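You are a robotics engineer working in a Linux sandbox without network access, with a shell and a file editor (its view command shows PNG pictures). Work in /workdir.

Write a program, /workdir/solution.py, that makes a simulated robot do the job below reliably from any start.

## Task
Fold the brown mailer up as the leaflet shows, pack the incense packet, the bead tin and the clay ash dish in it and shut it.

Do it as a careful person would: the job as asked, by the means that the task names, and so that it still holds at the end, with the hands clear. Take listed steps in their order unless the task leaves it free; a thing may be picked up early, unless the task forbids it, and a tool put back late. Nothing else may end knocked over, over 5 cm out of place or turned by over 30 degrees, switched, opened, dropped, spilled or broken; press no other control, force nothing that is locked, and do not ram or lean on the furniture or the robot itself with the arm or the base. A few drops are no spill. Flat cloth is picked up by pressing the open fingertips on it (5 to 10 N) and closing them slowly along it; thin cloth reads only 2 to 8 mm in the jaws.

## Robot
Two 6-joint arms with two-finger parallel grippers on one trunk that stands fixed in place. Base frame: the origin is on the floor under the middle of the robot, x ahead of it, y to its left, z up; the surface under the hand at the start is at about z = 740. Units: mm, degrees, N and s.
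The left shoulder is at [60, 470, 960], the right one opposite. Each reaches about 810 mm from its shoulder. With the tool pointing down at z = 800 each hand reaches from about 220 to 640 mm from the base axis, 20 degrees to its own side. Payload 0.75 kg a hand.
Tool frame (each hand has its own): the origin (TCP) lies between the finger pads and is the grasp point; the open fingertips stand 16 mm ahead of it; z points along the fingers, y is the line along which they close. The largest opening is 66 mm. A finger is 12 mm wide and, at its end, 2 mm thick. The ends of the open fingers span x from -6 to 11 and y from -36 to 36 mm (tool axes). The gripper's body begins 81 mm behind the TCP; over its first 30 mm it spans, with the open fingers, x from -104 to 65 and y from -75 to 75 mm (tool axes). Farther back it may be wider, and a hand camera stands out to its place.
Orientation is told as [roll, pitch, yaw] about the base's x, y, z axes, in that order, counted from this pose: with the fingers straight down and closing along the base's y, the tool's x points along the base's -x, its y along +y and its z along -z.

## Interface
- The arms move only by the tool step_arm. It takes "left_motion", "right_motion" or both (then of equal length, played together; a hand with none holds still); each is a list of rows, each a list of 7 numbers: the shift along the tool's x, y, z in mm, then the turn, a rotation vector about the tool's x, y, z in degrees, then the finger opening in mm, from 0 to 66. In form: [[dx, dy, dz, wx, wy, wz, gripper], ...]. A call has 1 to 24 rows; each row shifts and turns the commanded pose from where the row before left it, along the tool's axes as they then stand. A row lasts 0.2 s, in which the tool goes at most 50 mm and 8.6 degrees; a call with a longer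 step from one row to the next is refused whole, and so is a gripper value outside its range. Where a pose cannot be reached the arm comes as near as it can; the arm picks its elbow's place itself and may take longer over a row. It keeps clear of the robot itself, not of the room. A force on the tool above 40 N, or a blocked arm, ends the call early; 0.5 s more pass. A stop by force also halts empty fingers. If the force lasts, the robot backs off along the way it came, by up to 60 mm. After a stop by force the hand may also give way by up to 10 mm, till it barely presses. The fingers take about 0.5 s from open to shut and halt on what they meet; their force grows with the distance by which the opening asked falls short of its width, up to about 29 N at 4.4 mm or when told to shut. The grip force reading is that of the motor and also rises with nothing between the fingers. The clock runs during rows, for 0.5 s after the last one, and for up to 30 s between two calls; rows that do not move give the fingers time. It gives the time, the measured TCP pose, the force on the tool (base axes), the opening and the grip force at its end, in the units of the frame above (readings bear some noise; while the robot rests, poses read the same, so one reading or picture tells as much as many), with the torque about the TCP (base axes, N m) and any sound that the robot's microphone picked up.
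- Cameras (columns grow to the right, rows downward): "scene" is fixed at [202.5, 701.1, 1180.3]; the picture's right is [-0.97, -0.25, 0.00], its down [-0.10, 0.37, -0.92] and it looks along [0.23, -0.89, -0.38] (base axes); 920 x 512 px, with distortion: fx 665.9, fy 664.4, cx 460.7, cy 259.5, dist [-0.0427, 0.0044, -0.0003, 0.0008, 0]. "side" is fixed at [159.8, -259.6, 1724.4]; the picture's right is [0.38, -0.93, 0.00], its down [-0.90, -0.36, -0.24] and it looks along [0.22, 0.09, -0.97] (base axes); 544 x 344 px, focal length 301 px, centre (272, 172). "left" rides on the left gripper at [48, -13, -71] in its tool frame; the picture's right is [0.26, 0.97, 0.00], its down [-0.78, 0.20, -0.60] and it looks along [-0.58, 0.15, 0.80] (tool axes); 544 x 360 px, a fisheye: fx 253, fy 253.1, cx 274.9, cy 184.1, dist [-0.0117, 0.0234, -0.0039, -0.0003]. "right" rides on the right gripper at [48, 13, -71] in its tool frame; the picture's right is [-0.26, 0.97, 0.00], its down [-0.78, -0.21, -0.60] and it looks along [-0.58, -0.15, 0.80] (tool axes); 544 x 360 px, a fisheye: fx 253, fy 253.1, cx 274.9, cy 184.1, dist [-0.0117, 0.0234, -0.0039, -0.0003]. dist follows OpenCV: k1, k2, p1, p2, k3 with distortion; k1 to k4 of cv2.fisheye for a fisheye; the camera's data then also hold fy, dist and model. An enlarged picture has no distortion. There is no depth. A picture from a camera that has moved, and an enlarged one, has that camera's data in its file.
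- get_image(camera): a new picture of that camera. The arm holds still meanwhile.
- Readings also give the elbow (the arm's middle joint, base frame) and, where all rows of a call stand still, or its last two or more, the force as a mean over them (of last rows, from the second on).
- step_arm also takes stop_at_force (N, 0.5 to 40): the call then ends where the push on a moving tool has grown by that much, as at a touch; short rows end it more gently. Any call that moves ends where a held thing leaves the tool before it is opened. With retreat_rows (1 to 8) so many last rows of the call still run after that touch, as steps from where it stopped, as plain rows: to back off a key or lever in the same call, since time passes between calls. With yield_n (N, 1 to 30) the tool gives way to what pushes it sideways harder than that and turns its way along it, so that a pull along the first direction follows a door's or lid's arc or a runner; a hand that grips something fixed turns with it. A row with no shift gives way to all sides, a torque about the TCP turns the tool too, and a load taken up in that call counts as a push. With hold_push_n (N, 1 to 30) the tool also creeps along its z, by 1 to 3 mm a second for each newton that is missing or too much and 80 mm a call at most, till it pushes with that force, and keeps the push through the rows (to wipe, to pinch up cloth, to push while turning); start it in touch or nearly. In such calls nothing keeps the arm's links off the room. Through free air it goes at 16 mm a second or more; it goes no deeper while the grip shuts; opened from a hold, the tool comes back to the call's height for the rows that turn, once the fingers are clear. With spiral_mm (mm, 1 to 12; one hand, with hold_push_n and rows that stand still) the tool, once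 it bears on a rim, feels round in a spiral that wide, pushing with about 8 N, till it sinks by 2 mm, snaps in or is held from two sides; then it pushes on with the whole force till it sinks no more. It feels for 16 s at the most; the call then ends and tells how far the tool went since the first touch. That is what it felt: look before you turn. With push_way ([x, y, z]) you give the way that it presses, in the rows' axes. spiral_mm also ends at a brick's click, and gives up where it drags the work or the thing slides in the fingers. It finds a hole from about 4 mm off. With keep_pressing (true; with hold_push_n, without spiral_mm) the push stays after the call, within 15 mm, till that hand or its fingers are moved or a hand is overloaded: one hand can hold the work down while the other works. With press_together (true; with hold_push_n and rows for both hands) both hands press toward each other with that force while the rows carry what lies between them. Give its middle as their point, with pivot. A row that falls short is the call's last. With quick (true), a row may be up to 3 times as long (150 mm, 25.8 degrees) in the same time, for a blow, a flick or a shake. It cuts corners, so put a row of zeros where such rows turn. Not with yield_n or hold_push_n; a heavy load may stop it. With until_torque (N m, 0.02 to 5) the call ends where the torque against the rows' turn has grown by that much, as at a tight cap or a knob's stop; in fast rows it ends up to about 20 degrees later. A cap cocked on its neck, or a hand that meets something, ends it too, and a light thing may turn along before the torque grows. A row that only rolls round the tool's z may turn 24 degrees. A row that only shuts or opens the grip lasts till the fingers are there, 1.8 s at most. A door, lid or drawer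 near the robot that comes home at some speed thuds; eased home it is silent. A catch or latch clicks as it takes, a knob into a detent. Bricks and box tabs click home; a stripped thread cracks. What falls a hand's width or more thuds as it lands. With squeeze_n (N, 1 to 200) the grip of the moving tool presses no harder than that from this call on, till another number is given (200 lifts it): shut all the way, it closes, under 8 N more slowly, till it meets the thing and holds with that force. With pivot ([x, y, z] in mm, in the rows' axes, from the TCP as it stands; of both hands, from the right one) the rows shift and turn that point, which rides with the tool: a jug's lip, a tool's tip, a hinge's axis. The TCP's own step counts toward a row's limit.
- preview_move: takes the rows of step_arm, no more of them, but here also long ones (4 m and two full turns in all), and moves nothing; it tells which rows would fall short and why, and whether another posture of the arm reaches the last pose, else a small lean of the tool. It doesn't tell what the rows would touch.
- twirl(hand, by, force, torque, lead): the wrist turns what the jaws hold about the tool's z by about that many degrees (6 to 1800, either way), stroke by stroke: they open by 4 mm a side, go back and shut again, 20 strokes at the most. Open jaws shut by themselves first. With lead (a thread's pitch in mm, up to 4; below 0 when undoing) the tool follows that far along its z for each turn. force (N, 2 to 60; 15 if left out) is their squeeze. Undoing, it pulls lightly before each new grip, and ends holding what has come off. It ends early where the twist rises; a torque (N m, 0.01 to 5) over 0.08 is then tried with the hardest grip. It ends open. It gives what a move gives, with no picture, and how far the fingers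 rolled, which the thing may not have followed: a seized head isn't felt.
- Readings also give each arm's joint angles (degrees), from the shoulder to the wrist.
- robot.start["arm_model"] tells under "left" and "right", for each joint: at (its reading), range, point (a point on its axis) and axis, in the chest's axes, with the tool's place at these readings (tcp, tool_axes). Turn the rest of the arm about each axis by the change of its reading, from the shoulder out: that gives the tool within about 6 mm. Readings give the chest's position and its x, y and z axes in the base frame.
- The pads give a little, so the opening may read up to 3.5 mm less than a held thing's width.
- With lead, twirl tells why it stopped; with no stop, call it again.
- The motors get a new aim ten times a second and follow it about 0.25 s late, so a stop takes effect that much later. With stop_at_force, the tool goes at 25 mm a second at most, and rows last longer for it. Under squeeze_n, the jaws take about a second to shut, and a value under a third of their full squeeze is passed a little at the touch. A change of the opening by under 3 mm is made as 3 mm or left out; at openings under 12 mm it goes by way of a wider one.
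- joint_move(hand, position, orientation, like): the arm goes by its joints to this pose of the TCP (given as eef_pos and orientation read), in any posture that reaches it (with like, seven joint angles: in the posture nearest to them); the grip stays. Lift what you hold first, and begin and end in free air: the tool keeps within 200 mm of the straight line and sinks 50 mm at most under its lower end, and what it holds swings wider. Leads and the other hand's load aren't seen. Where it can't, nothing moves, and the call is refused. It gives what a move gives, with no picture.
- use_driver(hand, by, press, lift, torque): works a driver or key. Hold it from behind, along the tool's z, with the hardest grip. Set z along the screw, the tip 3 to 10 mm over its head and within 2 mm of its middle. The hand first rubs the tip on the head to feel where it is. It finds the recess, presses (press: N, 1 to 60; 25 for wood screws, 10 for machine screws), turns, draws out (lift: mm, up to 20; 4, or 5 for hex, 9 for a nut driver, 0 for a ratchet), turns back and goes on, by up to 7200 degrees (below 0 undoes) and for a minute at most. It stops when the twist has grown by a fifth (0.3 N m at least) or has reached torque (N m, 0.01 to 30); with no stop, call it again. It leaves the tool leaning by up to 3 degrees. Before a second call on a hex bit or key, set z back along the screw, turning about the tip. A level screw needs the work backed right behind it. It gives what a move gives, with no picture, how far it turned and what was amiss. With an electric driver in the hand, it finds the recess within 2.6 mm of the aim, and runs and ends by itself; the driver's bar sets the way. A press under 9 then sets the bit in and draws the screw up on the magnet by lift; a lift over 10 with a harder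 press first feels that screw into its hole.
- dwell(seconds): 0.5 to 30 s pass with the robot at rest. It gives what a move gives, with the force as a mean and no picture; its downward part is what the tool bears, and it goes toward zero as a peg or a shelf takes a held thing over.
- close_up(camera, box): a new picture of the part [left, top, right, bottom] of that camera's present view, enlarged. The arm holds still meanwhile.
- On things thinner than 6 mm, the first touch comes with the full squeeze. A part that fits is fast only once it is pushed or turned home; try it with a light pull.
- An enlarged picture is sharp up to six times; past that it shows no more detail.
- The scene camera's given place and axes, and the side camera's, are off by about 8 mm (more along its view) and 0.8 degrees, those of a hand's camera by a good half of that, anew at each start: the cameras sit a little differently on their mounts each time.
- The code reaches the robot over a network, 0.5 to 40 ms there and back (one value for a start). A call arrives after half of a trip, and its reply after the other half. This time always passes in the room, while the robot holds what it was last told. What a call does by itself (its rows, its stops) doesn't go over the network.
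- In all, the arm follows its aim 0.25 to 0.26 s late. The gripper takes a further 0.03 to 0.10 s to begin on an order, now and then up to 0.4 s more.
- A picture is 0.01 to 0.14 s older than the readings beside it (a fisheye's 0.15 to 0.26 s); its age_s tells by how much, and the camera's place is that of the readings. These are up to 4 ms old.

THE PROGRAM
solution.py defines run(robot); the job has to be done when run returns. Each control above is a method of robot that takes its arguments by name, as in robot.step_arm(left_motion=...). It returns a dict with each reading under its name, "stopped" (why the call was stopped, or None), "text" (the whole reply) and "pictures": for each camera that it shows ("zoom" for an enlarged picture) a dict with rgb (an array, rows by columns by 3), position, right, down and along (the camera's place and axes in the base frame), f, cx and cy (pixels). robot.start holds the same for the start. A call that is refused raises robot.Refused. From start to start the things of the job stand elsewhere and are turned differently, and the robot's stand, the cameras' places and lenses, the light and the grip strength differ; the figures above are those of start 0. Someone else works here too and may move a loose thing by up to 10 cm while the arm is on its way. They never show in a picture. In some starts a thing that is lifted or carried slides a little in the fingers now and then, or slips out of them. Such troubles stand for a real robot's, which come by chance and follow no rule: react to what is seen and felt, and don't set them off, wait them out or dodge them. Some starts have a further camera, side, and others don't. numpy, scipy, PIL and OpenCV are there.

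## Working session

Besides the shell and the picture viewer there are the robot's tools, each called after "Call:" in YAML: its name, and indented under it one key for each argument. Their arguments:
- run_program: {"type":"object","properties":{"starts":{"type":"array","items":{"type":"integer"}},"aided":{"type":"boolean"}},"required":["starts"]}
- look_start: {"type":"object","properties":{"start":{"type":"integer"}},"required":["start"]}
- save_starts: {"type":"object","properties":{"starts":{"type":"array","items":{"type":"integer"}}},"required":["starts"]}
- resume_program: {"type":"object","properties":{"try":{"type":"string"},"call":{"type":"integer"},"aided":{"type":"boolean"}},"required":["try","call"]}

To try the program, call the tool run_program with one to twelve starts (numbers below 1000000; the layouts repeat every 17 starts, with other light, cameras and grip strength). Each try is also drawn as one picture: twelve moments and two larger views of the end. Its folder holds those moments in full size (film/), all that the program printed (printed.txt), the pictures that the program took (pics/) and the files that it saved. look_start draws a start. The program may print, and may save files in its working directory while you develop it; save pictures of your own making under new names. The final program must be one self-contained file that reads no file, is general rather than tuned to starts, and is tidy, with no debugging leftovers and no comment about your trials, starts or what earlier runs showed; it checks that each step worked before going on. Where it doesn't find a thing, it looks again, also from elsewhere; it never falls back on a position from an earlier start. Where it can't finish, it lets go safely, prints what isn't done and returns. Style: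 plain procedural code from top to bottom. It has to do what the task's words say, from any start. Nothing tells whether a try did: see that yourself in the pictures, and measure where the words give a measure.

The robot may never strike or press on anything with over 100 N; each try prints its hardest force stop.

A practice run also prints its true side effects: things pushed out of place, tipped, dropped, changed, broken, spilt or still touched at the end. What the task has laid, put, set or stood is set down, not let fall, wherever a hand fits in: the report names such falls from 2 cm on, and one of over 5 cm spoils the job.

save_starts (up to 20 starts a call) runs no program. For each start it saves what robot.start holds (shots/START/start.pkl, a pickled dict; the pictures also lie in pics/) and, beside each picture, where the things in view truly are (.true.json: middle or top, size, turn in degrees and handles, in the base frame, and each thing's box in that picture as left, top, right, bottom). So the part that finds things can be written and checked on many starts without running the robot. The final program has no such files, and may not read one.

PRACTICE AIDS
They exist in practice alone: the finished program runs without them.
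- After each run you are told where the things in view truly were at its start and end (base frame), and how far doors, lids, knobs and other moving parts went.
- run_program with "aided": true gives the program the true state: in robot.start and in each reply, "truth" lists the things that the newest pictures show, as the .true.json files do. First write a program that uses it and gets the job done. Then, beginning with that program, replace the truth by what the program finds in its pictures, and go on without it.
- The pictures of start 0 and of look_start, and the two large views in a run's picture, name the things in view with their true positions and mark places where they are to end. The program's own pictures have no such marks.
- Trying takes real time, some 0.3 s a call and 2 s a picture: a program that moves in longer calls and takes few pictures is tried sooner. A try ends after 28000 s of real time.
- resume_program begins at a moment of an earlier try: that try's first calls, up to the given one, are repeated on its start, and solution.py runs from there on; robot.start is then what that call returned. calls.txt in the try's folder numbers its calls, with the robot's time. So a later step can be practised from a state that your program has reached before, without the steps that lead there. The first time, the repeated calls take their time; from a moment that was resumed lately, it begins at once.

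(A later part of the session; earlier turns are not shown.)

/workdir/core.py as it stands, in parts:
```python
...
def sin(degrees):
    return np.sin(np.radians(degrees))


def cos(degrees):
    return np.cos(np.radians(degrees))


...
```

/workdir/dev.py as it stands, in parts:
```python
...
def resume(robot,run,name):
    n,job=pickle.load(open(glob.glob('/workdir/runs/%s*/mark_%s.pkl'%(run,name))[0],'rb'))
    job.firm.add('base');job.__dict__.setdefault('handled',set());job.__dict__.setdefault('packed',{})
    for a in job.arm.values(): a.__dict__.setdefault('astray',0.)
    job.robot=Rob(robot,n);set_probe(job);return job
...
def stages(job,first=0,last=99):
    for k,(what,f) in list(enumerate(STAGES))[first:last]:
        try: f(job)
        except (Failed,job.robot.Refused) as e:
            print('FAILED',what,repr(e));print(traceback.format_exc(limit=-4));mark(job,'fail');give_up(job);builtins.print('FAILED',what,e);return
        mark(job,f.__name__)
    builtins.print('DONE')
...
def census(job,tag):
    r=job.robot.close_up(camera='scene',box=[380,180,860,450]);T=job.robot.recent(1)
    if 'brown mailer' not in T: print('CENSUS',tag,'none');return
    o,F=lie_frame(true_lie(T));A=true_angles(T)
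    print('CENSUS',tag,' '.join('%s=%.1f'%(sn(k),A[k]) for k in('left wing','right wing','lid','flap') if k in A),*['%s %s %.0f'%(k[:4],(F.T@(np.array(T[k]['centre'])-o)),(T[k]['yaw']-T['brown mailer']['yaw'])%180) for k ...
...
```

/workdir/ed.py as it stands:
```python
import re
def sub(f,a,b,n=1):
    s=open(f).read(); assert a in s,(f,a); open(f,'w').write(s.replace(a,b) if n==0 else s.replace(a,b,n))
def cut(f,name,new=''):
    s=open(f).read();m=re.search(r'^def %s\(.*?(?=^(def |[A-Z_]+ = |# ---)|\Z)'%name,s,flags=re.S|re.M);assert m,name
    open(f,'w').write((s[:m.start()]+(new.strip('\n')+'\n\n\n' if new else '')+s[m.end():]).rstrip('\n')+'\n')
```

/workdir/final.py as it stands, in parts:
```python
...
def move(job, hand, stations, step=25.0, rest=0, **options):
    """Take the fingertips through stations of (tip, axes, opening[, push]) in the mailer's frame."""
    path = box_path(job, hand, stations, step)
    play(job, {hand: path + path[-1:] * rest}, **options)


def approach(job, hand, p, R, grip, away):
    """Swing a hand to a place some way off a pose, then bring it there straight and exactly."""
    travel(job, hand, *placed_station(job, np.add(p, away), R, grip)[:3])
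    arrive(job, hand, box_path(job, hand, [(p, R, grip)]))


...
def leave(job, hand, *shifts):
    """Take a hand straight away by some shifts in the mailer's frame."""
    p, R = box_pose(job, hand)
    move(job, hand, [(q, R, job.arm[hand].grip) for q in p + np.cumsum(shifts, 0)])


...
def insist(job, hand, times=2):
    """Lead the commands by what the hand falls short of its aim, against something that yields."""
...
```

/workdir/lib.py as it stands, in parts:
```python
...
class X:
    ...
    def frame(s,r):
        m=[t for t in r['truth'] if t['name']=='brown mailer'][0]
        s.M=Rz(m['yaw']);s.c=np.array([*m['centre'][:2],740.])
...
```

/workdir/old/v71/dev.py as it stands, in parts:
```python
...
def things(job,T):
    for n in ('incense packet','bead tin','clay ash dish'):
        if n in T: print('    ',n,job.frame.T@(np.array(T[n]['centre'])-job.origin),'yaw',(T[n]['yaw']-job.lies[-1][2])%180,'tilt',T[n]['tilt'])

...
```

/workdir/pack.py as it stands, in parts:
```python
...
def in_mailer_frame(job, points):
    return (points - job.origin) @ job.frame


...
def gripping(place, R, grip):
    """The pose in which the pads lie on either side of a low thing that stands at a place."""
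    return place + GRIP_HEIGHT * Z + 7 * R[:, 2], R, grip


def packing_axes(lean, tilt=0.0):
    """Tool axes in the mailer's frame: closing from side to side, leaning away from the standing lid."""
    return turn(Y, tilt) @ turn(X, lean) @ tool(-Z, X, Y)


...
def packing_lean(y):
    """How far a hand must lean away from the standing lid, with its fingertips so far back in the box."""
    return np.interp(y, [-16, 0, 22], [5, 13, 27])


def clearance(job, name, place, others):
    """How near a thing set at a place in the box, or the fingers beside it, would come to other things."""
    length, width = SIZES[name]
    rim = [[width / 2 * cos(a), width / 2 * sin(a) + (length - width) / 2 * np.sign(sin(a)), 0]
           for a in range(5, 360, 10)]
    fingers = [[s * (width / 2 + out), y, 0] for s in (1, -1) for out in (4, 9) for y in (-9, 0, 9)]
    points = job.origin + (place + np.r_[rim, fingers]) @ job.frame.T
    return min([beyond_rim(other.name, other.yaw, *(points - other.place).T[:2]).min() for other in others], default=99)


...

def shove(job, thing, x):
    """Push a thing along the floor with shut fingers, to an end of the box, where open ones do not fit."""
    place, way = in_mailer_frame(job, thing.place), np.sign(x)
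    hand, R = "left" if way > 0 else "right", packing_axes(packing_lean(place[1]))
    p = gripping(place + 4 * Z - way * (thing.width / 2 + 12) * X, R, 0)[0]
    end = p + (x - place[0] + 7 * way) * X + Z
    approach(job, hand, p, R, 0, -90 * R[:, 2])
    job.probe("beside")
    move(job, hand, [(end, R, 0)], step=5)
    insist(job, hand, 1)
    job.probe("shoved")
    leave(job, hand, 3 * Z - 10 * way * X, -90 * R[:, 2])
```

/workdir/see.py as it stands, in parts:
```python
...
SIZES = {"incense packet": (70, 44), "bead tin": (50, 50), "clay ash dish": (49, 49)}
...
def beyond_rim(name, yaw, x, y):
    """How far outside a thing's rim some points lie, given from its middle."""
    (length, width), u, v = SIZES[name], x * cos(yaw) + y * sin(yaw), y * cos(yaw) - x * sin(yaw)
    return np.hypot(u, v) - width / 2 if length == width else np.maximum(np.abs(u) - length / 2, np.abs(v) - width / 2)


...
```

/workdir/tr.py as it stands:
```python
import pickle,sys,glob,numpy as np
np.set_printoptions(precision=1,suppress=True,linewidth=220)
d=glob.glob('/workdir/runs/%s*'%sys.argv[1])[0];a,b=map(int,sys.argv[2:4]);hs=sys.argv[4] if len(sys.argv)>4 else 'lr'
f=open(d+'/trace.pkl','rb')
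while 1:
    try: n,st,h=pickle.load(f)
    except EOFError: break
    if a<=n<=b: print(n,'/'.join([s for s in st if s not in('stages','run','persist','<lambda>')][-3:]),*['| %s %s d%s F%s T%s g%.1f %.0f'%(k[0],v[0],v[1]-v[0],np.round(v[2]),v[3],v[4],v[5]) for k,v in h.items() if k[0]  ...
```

```bash
cd /workdir; grep -h "packed\|CENSUS\|!!" runs/085_start1012/log.txt | cut -c1-230; grep -n "SIZES" see.py | head -3; for d in runs/086_start* runs/085_start*; do echo $d; grep -h "packed" $d/log.txt | sed 's/ s0\.[0-9]*//g; s/tilt 0//g' | cut -c1-200; done
```

```text
   [387] packed ince [-12.    0.9] 90 s0.78 / [-12.   1.  12.] 90 tilt 0;
   [403] packed ince [-47.    4.7] 83 s0.81 / [-49.   5.  12.] 83 tilt 0;
   [425] packed ince [-49.    3.6] 83 s0.82 / [-49.   5.  12.] 83 tilt 0; bead [14.8 20.1] 90 s0.91 / [14. 21. 12.] 164 tilt 0;
   [438] packed ince [-52.1   6.4] 85 s0.82 / [-53.   7.  12.] 85 tilt 0; bead [51.7 21.6] 91 s0.92 / [51. 21. 12.] 166 tilt 0;
   [463] packed ince [-52.1   6.4] 85 s0.83 / [-53.   7.  12.] 85 tilt 0; bead [52.8 21.6] 91 s0.93 / [51. 21. 12.] 166 tilt 0; clay [  8.2 -14.9] 91 s0.84 / [  6. -16.  11.] 127 tilt 0;
CENSUS pre lw=93.7 rw=90.1 flap=46.6 ince [-52.1   2.2  12. ] 85 bead [51.4 17.8 12. ] 166 clay [  6.8 -21.8  11. ] 126
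!! [595] Not yet done: shut the lid
CENSUS end lw=93.2 lid=91.5 ince [-52.2   3.3  12. ] 84 bead [55.1 18.9 12. ] 166 clay [  8.1 -20.6  11. ] 126
37:SIZES = {"incense packet": (70, 44), "bead tin": (50, 50), "clay ash dish": (49, 49)}
60:    (length, width), u, v = SIZES[name], x * cos(yaw) + y * sin(yaw), y * cos(yaw) - x * sin(yaw)
106:    return SimpleNamespace(name=name, place=place, yaw=yaw, score=score, width=SIZES[name][1])
runs/086_start2000
   [435] packed ince [-12.    1.9] 89 / [-12.    1.8  12. ] 91 ;
   [449] packed ince [-43.1   4.4] 82 / [-44.1   5.2  12. ] 83 ;
   [470] packed ince [-43.    3.4] 83 / [-44.1   5.2  12. ] 83 ; bead [20.7 23.3] 91 / [20.6 24.4 12. ] 77 ;
   [482] packed ince [-45.1   5.5] 83 / [-45.1   7.2  12. ] 83 ; bead [48.7 23.6] 91 / [47.6 24.8 12. ] 78 ;
   [507] packed ince [-45.1   5.5] 83 / [-45.1   6.2  12. ] 83 ; bead [48.7 24.6] 91 / [47.6 24.8 12. ] 78 ; clay [ 15.2 -13.8] 91 / [ 14.2 -13.8  11. ] 35 ;
runs/086_start2001
   [425] packed ince [-14.    1.8] 89 / [-14.1   2.8  12. ] 90 ;
   [441] packed ince [-43.1   5.4] 83 / [-43.1   6.2  12. ] 83 ;
   [463] packed ince [-45.1   5.4] 82 / [-46.1   6.2  12. ] 83 ; bead [18.7 25.2] 91 / [17.6 25.3 12. ] 163 ;
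   [477] packed ince [-46.1   5.4] 82 / [-46.1   6.2  12. ] 83 ; bead [49.7 25.7] 91 / [48.5 26.9 12. ] 166 ;
   [502] packed ince [-45.1   5.3] 83 / [-46.1   6.2  12. ] 83 ; bead [50.6 26.8] 91 / [48.5 26.9 12. ] 166 ; clay [ 13.2 -12.8] 91 / [ 11.2 -13.8  11. ] 79 ;
runs/086_start2002
   [431] packed ince [-12.    0.9] 89 / [-12.    1.8  12. ] 90 ;
   [447] packed ince [-44.1   5.6] 83 / [-44.1   6.2  12. ] 83 ;
   [468] packed ince [-44.1   6.6] 83 / [-46.1   6.2  12. ] 83 ; bead [17.7 25.2] 91 / [15.6 25.3 12. ] 145 ;
   [481] packed ince [-46.1   8.5] 85 / [-47.1   8.2  12. ] 84 ; bead [50.7 25.5] 91 / [50.6 25.9 12. ] 147 ;
   [506] packed ince [-46.1   7.5] 85 / [-47.1   8.2  12. ] 84 ; bead [50.8 25.5] 91 / [49.6 25.9 12. ] 147 ; clay [ 17.1 -11.8] 91 / [ 14.2 -11.8  11. ] 180 ;
runs/086_start2003
   [445] packed ince [-13.   1.] 91 / [-13.   2.  12.] 91 ;
   [460] packed ince [-45.    5.1] 84 / [-45.   6.  12.] 84 ;
   [481] packed ince [-48.    4.9] 83 / [-48.   6.  12.] 84 ; bead [15. 22.] 90 / [14. 23. 12.] 105 ;
   [495] packed ince [-51.   8.] 84 / [-51.   8.  12.] 85 ; bead [51. 24.] 90 / [51. 25. 12.] 113 ;
   [518] packed ince [-51.   8.] 84 / [-51.   8.  12.] 85 ; bead [51. 25.] 90 / [51. 25. 12.] 113 ; clay [ 12. -12.] 90 / [ 11. -13.  11.] 164 ;
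runs/086_start2006
   [431] packed ince [-11.    4.9] 92 / [-11.   6.  12.] 91 ;
   [447] packed ince [-43.1   6.6] 81 / [-43.   8.  12.] 82 ;
   [468] packed ince [-50.1   6.6] 80 / [-50.   8.  12.] 80 ; bead [13.8 21.1] 90 / [13. 21. 12.] 104 ;
   [482] packed ince [-50.    6.6] 80 / [-50.   8.  12.] 80 ; bead [49.8 23.4] 90 / [48. 24. 12.] 110 ;
   [507] packed ince [-50.1   6.6] 81 / [-50.   8.  12.] 80 ; bead [48.8 23.4] 90 / [48. 24. 12.] 110 ; clay [  6.1 -10. ] 90 / [  5. -11.  11.] 172 ;
runs/086_start2008
   [409] packed ince [-14.   -2.2] 92 / [-14.  -4.  12.] 92 ;
   [424] packed ince [-42.    0.4] 85 / [-44.  -1.  12.] 85 ;
   [438] packed ince [-46.   -0.6] 83 / [-47.  -1.  12.] 84 ;
   [459] packed ince [-48.   -0.9] 84 / [-49.  -1.  12.] 84 ; bead [14.6 21.3] 91 / [14. 21. 12.] 172 ;
   [472] packed ince [-50.    1.2] 85 / [-50.   1.  12.] 85 ; bead [49.6 23.8] 91 / [48. 23. 12.] 179 ;
   [496] packed ince [-49.    1.1] 85 / [-50.   1.  12.] 85 ; bead [49.6 23.9] 91 / [48. 23. 12.] 179 ; clay [ 10.3 -13.8] 91 / [  9. -16.  11.] 165 ;
runs/086_start2010
   [431] packed ince [-14.    1.8] 91 / [-14.   2.  12.] 92 ;
   [446] packed ince [-44.1   4.2] 84 / [-45.   5.  12.] 84 ;
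   [467] packed ince [-45.1   3.2] 83 / [-46.   4.  12.] 84 ; bead [17.7 20.3] 91 / [17. 21. 12.] 62 ;
   [480] packed ince [-46.1   4.3] 83 / [-47.   5.  12.] 84 ; bead [47.7 21.8] 91 / [47. 22. 12.] 64 ;
   [504] packed ince [-48.1   6.2] 83 / [-50.   6.  12.] 84 ; bead [48.6 22.8] 91 / [47. 22. 12.] 64 ; clay [ 11.2 -11.8] 91 / [  8. -14.  11.] 171 ;
runs/086_start2015
   [400] packed ince [-15.    0.8] 91 / [-14.   1.  12.] 91 ;
   [415] packed ince [-46.1   4.3] 83 / [-46.   5.  12.] 84 ;
   [435] packed ince [-46.1   4.3] 83 / [-46.   6.  12.] 83 ; bead [14.6 22.2] 91 / [15. 23. 12.] 164 ;
   [448] packed ince [-58.1   6.6] 83 / [-58.   8.  12.] 83 ; bead [47.8 23.4] 90 / [49. 23. 12.] 164 ;
   [473] packed ince [-57.1   7.3] 85 / [-58.   8.  12.] 84 ; bead [48.7 23.6] 91 / [48. 23. 12.] 165 ; clay [  2.2 -15. ] 91 / [  1. -16.  11.] 126 ;
runs/085_start1004
   [406] packed ince [-14.    2.9] 89 / [-14.   4.  12.] 89 ;
   [421] packed ince [-47.1   5.4] 83 / [-47.1   6.2  12. ] 83 ;
   [442] packed ince [-48.1   6.5] 83 / [-49.1   6.1  12. ] 83 ; bead [14.8 19.2] 91 / [13.7 19.2 12. ] 14 ;
   [455] packed ince [-51.1   7.5] 83 / [-51.1   7.1  12. ] 84 ; bead [48.8 19.4] 91 / [47.7 19.8 12. ] 22 ;
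   [479] packed ince [-50.1   7.5] 85 / [-51.1   7.1  12. ] 84 ; bead [49.8 19.5] 91 / [48.7 19.9 12. ] 22 ; clay [  7.1 -12.9] 91 / [  5.3 -14.9  11. ] 46 ;
runs/085_start1006
   [427] packed ince [-14.1   5.7] 90 / [-14.1   5.8  12. ] 89 ;
   [443] packed ince [-49.1   9.3] 82 / [-49.1   8.1  12. ] 82 ;
   [479] packed ince [-48.2   9.2] 82 / [-49.2   9.1  12. ] 82 ; bead [14.6 22.2] 91 / [13.6 22.2 12. ] 93 ;
   [492] packed ince [-52.2  12.1] 82 / [-52.2  11.1  12. ] 82 ; bead [50.6 22.9] 91 / [49.6 22.9 12. ] 95 ;
   [517] packed ince [-51.2  12.1] 83 / [-52.2  11.1  12. ] 82 ; bead [51.6 22.9] 91 / [49.6 22.9 12. ] 95 ; clay [  8.2 -11.9] 91 / [  6.2 -13.9  11. ] 90 ;
runs/085_start1009
   [448] packed ince [-11.   3.] 88 / [-11.   2.  12.] 89 ;
   [463] packed ince [-46.    6.1] 82 / [-47.   5.  12.] 84 ;
   [508] packed ince [-47.    5.8] 83 / [-48.   6.  12.] 83 ; bead [16.9 22.1] 90 / [16. 22. 12.] 7 ;
   [521] packed ince [-50.    7.9] 84 / [-50.   7.  12.] 84 ; bead [51.9 23.1] 90 / [51. 22. 12.] 10 ;
   [545] packed ince [-49.    7.9] 84 / [-50.   7.  12.] 84 ; bead [53.  23.1] 90 / [51. 22. 12.] 10 ; clay [ 12. -13.] 90 / [ 10. -15.  11.] 150 ;
runs/085_start1010
   [440] packed ince [-12.    2.9] 92 / [-13.   1.  12.] 93 ;
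   [456] packed ince [-47.    5.7] 83 / [-47.   7.  12.] 83 ;
   [477] packed ince [-49.    5.6] 81 / [-50.   6.  12.] 83 ; bead [14.9 20.1] 90 / [14. 20. 12.] 44 ;
   [491] packed ince [-50.    6.7] 83 / [-51.   7.  12.] 83 ; bead [51.9 20.3] 90 / [51. 22. 12.] 45 ;
   [516] packed ince [-50.    5.7] 83 / [-51.   7.  12.] 83 ; bead [51.9 20.3] 90 / [51. 22. 12.] 45 ; clay [  9.1 -14.9] 90 / [  8. -16.  11.] 61 ;
runs/085_start1011
   [432] packed ince [-10.   -1.1] 89 / [-10.   0.  12.] 91 ;
   [448] packed ince [-44.    0.5] 85 / [-45.   2.  12.] 84 ;
   [469] packed ince [-49.    0.3] 85 / [-49.   2.  12.] 85 ; bead [14.7 20.2] 91 / [15. 21. 12.] 51 ;
   [483] packed ince [-51.    2.3] 85 / [-52.1   3.1  12. ] 86 ; bead [50.7 22.7] 91 / [50.6 23.9 12. ] 58 ;
   [508] packed ince [-51.    2.3] 86 / [-52.1   3.1  12. ] 86 ; bead [50.7 22.7] 91 / [50.6 23.9 12. ] 58 ; clay [ 13.2 -15.8] 91 / [ 12.3 -16.8  11. ] 7 ;
runs/085_start1012
   [387] packed ince [-12.    0.9] 90 / [-12.   1.  12.] 90 ;
   [403] packed ince [-47.    4.7] 83 / [-49.   5.  12.] 83 ;
   [425] packed ince [-49.    3.6] 83 / [-49.   5.  12.] 83 ; bead [14.8 20.1] 90 / [14. 21. 12.] 164 ;
   [438] packed ince [-52.1   6.4] 85 / [-53.   7.  12.] 85 ; bead [51.7 21.6] 91 / [51. 21. 12.] 166 ;
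   [463] packed ince [-52.1   6.4] 85 / [-53.   7.  12.] 85 ; bead [52.8 21.6] 91 / [51. 21. 12.] 166 ; clay [  8.2 -14.9] 91 / [  6. -16.  11.] 127 ;
runs/085_start1013
   [426] packed ince [-11.   1.] 91 / [-12.  -1.  12.] 91 ;
   [441] packed ince [-46.    3.1] 84 / [-46.9   3.8  12. ] 84 ;
   [461] packed ince [-46.    3.1] 82 / [-46.9   3.8  12. ] 83 ; bead [17.1 23. ] 90 / [16.4 22.7 12. ] 57 ;
   [475] packed ince [-48.    5.2] 84 / [-48.9   5.9  12. ] 84 ; bead [52.1 22.8] 90 / [51.4 22.1 12. ] 59 ;
   [500] packed ince [-47.    5.1] 84 / [-48.9   4.9  12. ] 84 ; bead [53.1 22.8] 90 / [51.4 22.1 12. ] 59 ; clay [ 14. -13.] 90 / [ 11.8 -14.2  11. ] 171 ;
runs/085_start1018
   [397] packed ince [-13.   -0.2] 89 / [-14.   -0.2  12. ] 91 ;
   [412] packed ince [-47.    2.3] 83 / [-47.1   3.2  12. ] 84 ;
   [433] packed ince [-49.    2.2] 83 / [-50.1   3.1  12. ] 84 ; bead [13.7 19.2] 91 / [13.6 20.2 12. ] 151 ;
   [446] packed ince [-50.    2.2] 83 / [-50.1   3.1  12. ] 84 ; bead [50.7 20.9] 91 / [50.6 21.9 12. ] 155 ;
   [470] packed ince [-49.    2.2] 83 / [-50.1   3.1  12. ] 84 ; bead [51.7 20.8] 91 / [50.6 21.9 12. ] 155 ; clay [  9.3 -15.9] 91 / [  8.3 -17.9  11. ] 43 ;
runs/085_start1019
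   [445] packed ince [-15.    0.9] 89 / [-16.  -2.  12.] 90 ;
   [459] packed ince [-46.    2.6] 84 / [-47.   2.  12.] 84 ;
   [479] packed ince [-48.    2.5] 85 / [-49.   2.  12.] 85 ; bead [14.8 23.1] 91 / [13. 23. 12.] 4 ;
   [491] packed ince [-54.    1.5] 89 / [-54.   1.  12.] 90 ; bead [50.8 23.5] 91 / [50. 23. 12.] 5 ;
   [516] packed ince [-53.    1.3] 89 / [-54.   1.  12.] 90 ; bead [51.7 23.6] 91 / [50. 23. 12.] 5 ; clay [  9.1 -11.9] 91 / [  7. -13.  11.] 53 ;
runs/085_start5
   [440] packed ince [-17.    5.9] 89 / [-16.   5.  12.] 90 ;
   [455] packed ince [-46.1   6.5] 82 / [-46.   7.  12.] 83 ;
   [477] packed ince [-49.    5.7] 83 / [-48.   8.  12.] 82 ; bead [13.9 18.1] 90 / [15. 19. 12.] 25 ;
   [490] packed ince [-50.2   6.6] 83 / [-49.1   8.1  12. ] 83 ; bead [56.5 20.6] 92 / [56.6 22.  12. ] 32 ;
   [515] packed ince [-50.2   6.4] 83 / [-49.1   8.1  12. ] 83 ; bead [56.3 21.8] 92 / [56.6 22.  12. ] 32 ; clay [  9.4 -11.7] 92 / [  9.2 -12.8  11. ] 124 ;
```

```bash
cd /workdir; python3 - <<'E'
from ed import *
cut('pack.py','clearance','''def room_at(job, points, others):
    """How near some points in the mailer's frame come to any of some things."""
    points = job.origin + points @ job.frame.T
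    return min([beyond_rim(other.name, other.yaw, *(points - other.place).T[:2]).min() for other in others], default=99)


def clearance(job, name, place, others):
    """How near a thing set at a place in the box, or the fingers beside it, would come to other things."""
    length, width = SIZES[name]
    rim = [[width / 2 * cos(a), width / 2 * sin(a) + (length - width) / 2 * np.sign(sin(a)), 0]
           for a in range(5, 360, 10)]
    fingers = [[s * (width / 2 + out), y, 0] for s in (1, -1) for out in (4, 9) for y in (-9, 0, 9)]
    return room_at(job, place + np.r_[rim, fingers], others)
''')
cut('pack.py','shove','''def shove(job, thing, x):
    """Push a thing along the floor with shut fingers, to an end of the box, where open ones do not fit."""
    place, way = in_mailer_frame(job, thing.place), np.sign(x)
    others = [other for other in job.packed.values() if other is not thing]
    rim = np.array([place[0] - way * thing.width / 2, min(place[1] + 5, 23), place[2] + 4])
    gap = max(range(6, 13), key=lambda gap: min(gap, room_at(job, rim - gap * way * X + [6 * Y, -6 * Y], others)))
    hand, R = "left" if way > 0 else "right", packing_axes(packing_lean(rim[1]))
    approach(job, hand, *gripping(rim - gap * way * X, R, 0), -90 * R[:, 2])
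    job.probe("beside")
    move(job, hand, [gripping(rim + (x - place[0] - 5 * way) * X + Z, R, 0)], step=5)
    insist(job, hand, 1)
    job.probe("shoved")
    leave(job, hand, 3 * Z - 10 * way * X, -90 * R[:, 2])
''')
E
sed -n '/^def room_at/,$p' pack.py; grep -n "def beyond_rim" -A8 see.py; grep -n "HAND\|FINGER\|TIP" core.py route.py | head -20
cat > solution.py <<'E'
import sys; sys.path.insert(0,'/workdir')
from dev import *
def run(robot):
    job=resume(robot,'086_start2015','roll_sides'); stages(job,5,99); census(job,'end')
E
```

```text
def room_at(job, points, others):
    """How near some points in the mailer's frame come to any of some things."""
    points = job.origin + points @ job.frame.T
    return min([beyond_rim(other.name, other.yaw, *(points - other.place).T[:2]).min() for other in others], default=99)


def clearance(job, name, place, others):
    """How near a thing set at a place in the box, or the fingers beside it, would come to other things."""
    length, width = SIZES[name]
    rim = [[width / 2 * cos(a), width / 2 * sin(a) + (length - width) / 2 * np.sign(sin(a)), 0]
           for a in range(5, 360, 10)]
    fingers = [[s * (width / 2 + out), y, 0] for s in (1, -1) for out in (4, 9) for y in (-9, 0, 9)]
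    return room_at(job, place + np.r_[rim, fingers], others)


def put_in(job, hand, name, place):
    """Set the carried thing on the mailer's floor."""
    R = packing_axes(packing_lean(place[1]))
    p, back = gripping(place, R, 0)[0], R[:, 2] / R[2, 2]
    here, R_here = aim_pose(job, hand)
    play(job, {hand: line_path(job, hand, [(here + 50 * Z, R_here, 0)])})
    travel(job, hand, *placed_station(job, p + 85 * back + 12 * Z, R, 0)[:3])
    job.probe("over")
    arrive(job, hand, box_path(job, hand, [(p + 70 * back, R, 0), (p + 22 * Z, R, 0)], 16))
    set_down(job, hand, *placed_station(job, p, R, SIZES[name][1] + 7)[:3], 13)
    move(job, hand, [(p + 20 * Z, R, job.arm[hand].grip), (p + 95 * back, R, job.arm[hand].grip)], step=14)


def shove(job, thing, x):
    """Push a thing along the floor with shut fingers, to an end of the box, where open ones do not fit."""
    place, way = in_mailer_frame(job, thing.place), np.sign(x)
    others = [other for other in job.packed.values() if other is not thing]
    rim = np.array([place[0] - way * thing.width / 2, min(place[1] + 5, 23), place[2] + 4])
    gap = max(range(6, 13), key=lambda gap: min(gap, room_at(job, rim - gap * way * X + [6 * Y, -6 * Y], others)))
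    hand, R = "left" if way > 0 else "right", packing_axes(packing_lean(rim[1]))
    approach(job, hand, *gripping(rim - gap * way * X, R, 0), -90 * R[:, 2])
    job.probe("beside")
    move(job, hand, [gripping(rim + (x - place[0] - 5 * way) * X + Z, R, 0)], step=5)
    insist(job, hand, 1)
    job.probe("shoved")
    leave(job, hand, 3 * Z - 10 * way * X, -90 * R[:, 2])
58:def beyond_rim(name, yaw, x, y):
59-    """How far outside a thing's rim some points lie, given from its middle."""
60-    (length, width), u, v = SIZES[name], x * cos(yaw) + y * sin(yaw), y * cos(yaw) - x * sin(yaw)
61-    return np.hypot(u, v) - width / 2 if length == width else np.maximum(np.abs(u) - length / 2, np.abs(v) - width / 2)
62-
63-
64-def stencil(name, yaw, cell, inner, outer):
65-    """Weights that average a map over the band that lies so many mm outside a thing's rim."""
66-    steps = cell * np.arange(-int(58 / cell), int(58 / cell) + 1)
core.py:19:TIP = np.array([2.8, 0, 16.0])
core.py:138:    return p + R @ TIP, R
core.py:142:    return inverse(hand, tip - R @ TIP, R)
core.py:177:    tips = np.array([p + R @ TIP for p, R, _ in (forward(hand, q + 0.01 * e) for e in np.eye(7, 6))])
core.py:275:    return p + R @ TIP, R
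route.py:22:    points = np.concatenate(hand_parts(hand, grip)) + TIP
route.py:83:    tip = target + R @ (TIP - np.array([48, 13 * s, -71]) - distance * np.array([-0.58, -0.15 * s, 0.8]))
route.py:108:    travel(job, hand, eye + R @ (TIP - [48, 13 * s, -71]), R, 66, rest=2)
```

Call:
resume_program:
  try: "086_start2015"
  call: 377
  aided: true

```text
start 2015: the program ran to its end; ended at 1152 s after 226 calls; force stops 0; side effects: none; picture: runs/087_start2015/film.png
truly, at the start (base frame, mm): brown mailer middle [321.0, -183.0, 741.0], turned -74.0 degrees; incense packet middle [480.0, -411.0, 749.0], turned -39.0 degrees; brown mailer inside top [325.0, -182.0, 743.0], turned -74.0 degrees; bead tin middle [422.0, 132.0, 749.0], turned 165.0 degrees; clay ash dish middle [571.0, -312.0, 748.0], turned -9.0 degrees; brown mailer left back ear middle [369.0, -50.0, 741.0], turned to 0.0 degrees (shut 90.0, open 0.0); brown mailer left wall top middle [276.0, -30.0, 741.0], turned to 0.0 degrees (shut 90.0, open 0.0); brown mailer left outer wall middle [285.0, -63.0, 741.0], turned to -0.0 degrees (shut 90.0, open 0.0); brown mailer left inner wall middle [266.0, 3.0, 741.0], turned to 0.0 degrees (shut 90.0, open 0.0); brown mailer left lid wing middle [454.0, -34.0, 741.0], turned to 0.0 degrees (shut 90.0, open 0.0); clay bough middle [425.0, -555.0, 784.0], turned 0.0 degrees; brown mailer back wall middle [403.0, -159.0, 741.0], turned to -0.0 degrees (shut 90.0, open 0.0); brown mailer left front ear middle [208.0, -98.0, 741.0], turned to -0.0 degrees (shut 90.0, open 0.0); clay trunk middle [370.0, -613.0, 810.0], turned -90.0 degrees; clay wreath middle [467.0, -613.0, 809.0], turned 0.0 degrees; brown mailer lid middle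 [483.0, -135.0, 741.0], turned to -0.0 degrees (shut 90.0, open 0.0)
truly, at the end (base frame, mm): brown mailer middle [375.0, 30.0, 741.0], turned -92.0 degrees; incense packet middle [382.0, 79.0, 752.0], turned -4.0 degrees; brown mailer inside top [379.0, 29.0, 743.0], turned -92.0 degrees; bead tin middle [394.0, -20.0, 752.0], turned 75.0 degrees; clay ash dish middle [363.0, 22.0, 751.0], turned 32.0 degrees; brown mailer left wall top middle [379.0, 120.0, 805.0], turned to 81.6 degrees (shut 90.0, open 0.0); brown mailer left front ear middle [348.0, 121.0, 772.0], turned to 89.5 degrees (shut 90.0, open 0.0); brown mailer left outer wall middle [379.0, 123.0, 773.0], turned to 89.6 degrees (shut 90.0, open 0.0); brown mailer left inner wall middle [378.0, 116.0, 775.0], turned to 97.7 degrees (shut 90.0, open 0.0); brown mailer left lid wing middle [379.0, 110.0, 779.0], turned to 92.7 degrees (shut 90.0, open 0.0); brown mailer left back ear middle [408.0, 118.0, 771.0], turned to 89.5 degrees (shut 90.0, open 0.0); folded teal t-shirt middle [385.0, 500.0, 771.0], turned -89.0 degrees; brown mailer right wall top middle [371.0, -60.0, 805.0], turned to 83.5 degrees (shut 90.0, open 0.0); folded teal t-shirt middle [390.0, 507.0, 750.0], turned -91.0 degrees; brown mailer right front ear middle [340.0, -59.0, 772.0], turned to 89.5 degrees (shut 90.0, open 0.0); brown mailer right outer wall middle [371.0, -64.0, 773.0], turned to 89.6 degrees (shut 90.0, open 0.0)
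truly, parts that move: brown mailer left back ear turns from 90 (shut) to 0 (open) degrees: 0 at the start, -29.6 to 147.3 on the way, 89.5 at the end; brown mailer left wall top turns from 90 (shut) to 0 (open) degrees: 0 at the start, -0.7 to 98.8 on the way, 81.6 at the end; brown mailer left outer wall turns from 90 (shut) to 0 (open) degrees: -0 at the start, -0.2 to 90.4 on the way, 89.6 at the end; brown mailer left inner wall turns from 90 (shut) to 0 (open) degrees: 0 at the start, 0 to 110 on the way, 97.7 at the end; brown mailer left lid wing turns from 90 (shut) to 0 (open) degrees: 0 at the start, 0 to 156.3 on the way, 92.7 at the end; brown mailer back wall turns from 90 (shut) to 0 (open) degrees: -0 at the start, -0.1 to 92.5 on the way, 91.2 at the end; brown mailer left front ear turns from 90 (shut) to 0 (open) degrees: -0 at the start, -43.5 to 146.6 on the way, 89.5 at the end; brown mailer lid turns from 90 (shut) to 0 (open) degrees: -0 at the start, -1.9 to 91.3 on the way, 91.3 at the end
DONE
```

```bash
cd /workdir; grep -h "packed\|CENSUS\|!!" runs/087_start2015/log.txt | sed 's/ s0\.[0-9]*//g; s/tilt 0//g' | cut -c1-200; grep -n "def hand_parts" -A16 route.py; python3 tr.py 087_start2015 402 412 r; python3 tr.py 087_start2015 437 446 l
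```

```text
   [400] packed ince [-15.    2.8] 92 / [-15.   3.  12.] 92 ;
   [416] packed ince [-47.    2.3] 89 / [-47.   4.  12.] 91 ;
   [436] packed ince [-47.    2.3] 89 / [-47.   4.  12.] 91 ; bead [15.7 21.2] 91 / [16. 21. 12.] 165 ;
   [448] packed ince [-47.1   3.2] 89 / [-47.   4.  12.] 91 ; bead [48.7 20.8] 91 / [49. 20. 12.] 168 ;
   [473] packed ince [-49.1   3.2] 89 / [-49.   4.  12.] 89 ; bead [49.7 20.8] 91 / [49. 20. 12.] 168 ; clay [ 9.2 -9.9] 91 / [  8. -12.  11.] 126 ;
CENSUS pre lw=92.8 rw=91.7 lid=1.3 ince [-49.4   5.4  12. ] 88 bead [49.  20.6 12. ] 167 clay [  7.6 -11.6  11. ] 125
CENSUS end lw=92.7 ince [-49.2   5.3  12. ] 88 bead [49.3 20.7 12. ] 167 clay [  8.4 -11.7  11. ] 124
5:def hand_parts(hand, grip):
6-    """Points all over each part of a hand, in the tool's axes from its fingertips."""
7-    def block(near, far):
8-        slices = np.linspace(near, far, int((far[0] - near[0]) / 16) + 2)
9-        return np.array([(x, y, -depth) for depth, x0, x1, y0, y1 in slices
10-                         for x in np.linspace(x0, x1, int((x1 - x0) / 20) + 2)
11-                         for y in np.linspace(y0, y1, int((y1 - y0) / 20) + 2)])
12-
13-    jaw, side = (62, -28, 28, 0, 31), 13 * SIDE[hand]
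14-    finger = np.r_[block((0, -6, 6, 0, 2), jaw), block(jaw, (91, *jaw[1:]))] + grip / 2 * Y
15-    return [finger, finger * [1, -1, 1]] + [block((near, *span), (far, *span)) for near, far, span in (
16-        (91, 116, (-22, 18, -75, 75)), (116, 250, (-38, 38, -38, 38)), (86, 115, (20, 63, side - 25, side + 25)),
17-        (106, 151, (-117, -20, -25, 25)))]
18-
19-
20-def hand_points(hand, joints, grip):
21-    """The hand's points in the base frame, for each of some sets of joint angles."""
403 shove/approach/travel | r [ 19.  -17.8  96.4] d[1.5 2.1 1.8] F[ 5. -2.  0.] T[ 0.  0. -0.] g0.0 17
404 shove/approach/arrive | r [18.8  3.3 12.5] d[-0.2  1.4  0.2] F[ 4. -2.  1.] T[ 0.  0. -0.] g0.0 16
405 shove/approach/arrive | r [18.8  8.6 11.2] d[-2.4  1.   1.5] F[ 1. -0.  0.] T[-0. -0. -0.] g0.0 16
406 shove/approach/arrive | r [17.7 11.2 12.1] d[ 0.4 -0.3  0.6] F[ 3. -1.  1.] T[-0.  0. -0.] g0.0 17
407 shove/approach/arrive | r [18.2 11.2 12. ] d[0.5 0.6 0.5] F[ 3. -1. -0.] T[-0. -0. -0.] g0.0 16
408 pack_thing/shove/move | r [-21.    9.9  11.7] d[2.9 2.1 0.4] F[ 6. -3.  2.] T[-0.  0.  0.] g0.0 16
409 pack_thing/shove/insist | r [-21.    9.9  11.7] d[1.  2.  0.5] F[ 6. -3.  3.] T[-0.   0.1 -0. ] g0.0 16
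410 shove/leave/move | r [-11.  -17.8 100.4] d[ 1.2  1.8 -3.4] F[-1.  1. -2.] T[ 0.   0.  -0.1] g0.0 16
412 pack_thing/contents/park | r [328.8 -62.3 240. ] d[ 2.1 -2.9 -2.3] F[-2.  2.  0.] T[ 0. -0.  0.] g65.6 0
437 pack_thing/park | l [-269.7  -71.6  240. ] d[-1.  -0.1 -0.7] F[ 1. -1. -1.] T[ 0.  0. -0.] g65.9 0
439 shove/approach/travel | l [-17.3 -14.7  91.4] d[-0.7 -2.   1.4] F[1. 1. 1.] T[ 0.  0. -0.] g0.0 16
440 shove/approach/arrive | l [-17.5  20.5  12.7] d[0.1 0.9 0.5] F[-4. -2.  1.] T[ 0.  -0.  -0.1] g0.0 16
441 shove/approach/arrive | l [-17.3  25.   11.7] d[0.2 0.3 0.7] F[-2. -1.  1.] T[-0.1  0.1  0. ] g0.0 16
442 shove/approach/arrive | l [-17.4  26.9  11.5] d[ 0.   0.4 -1. ] F[-3. -2.  1.] T[ 0.   0.1 -0. ] g0.0 15
443 pack_thing/shove/move | l [20.  26.2 12.2] d[-0.9 -0.1 -0.6] F[-4. -2.  1.] T[-0. -0. -0.] g0.0 15
444 shove/leave/move | l [ 10.  -14.7  95.4] d[-1.2 -0.8 -3.6] F[ 4.  2. -1.] T[ 0. -0. -0.] g0.0 15
444 pack_thing/contents/park | l [ 10.  -14.7  95.4] d[-1.2 -0.8 -3.6] F[ 4.  2. -1.] T[ 0. -0. -0.] g0.0 15
445 look/view_from/travel | l [-57.8 -77.1 202.9] d[-1.7 -0.5 -1.6] F[3. 1. 0.] T[ 0. -0. -0.] g65.9 0
```

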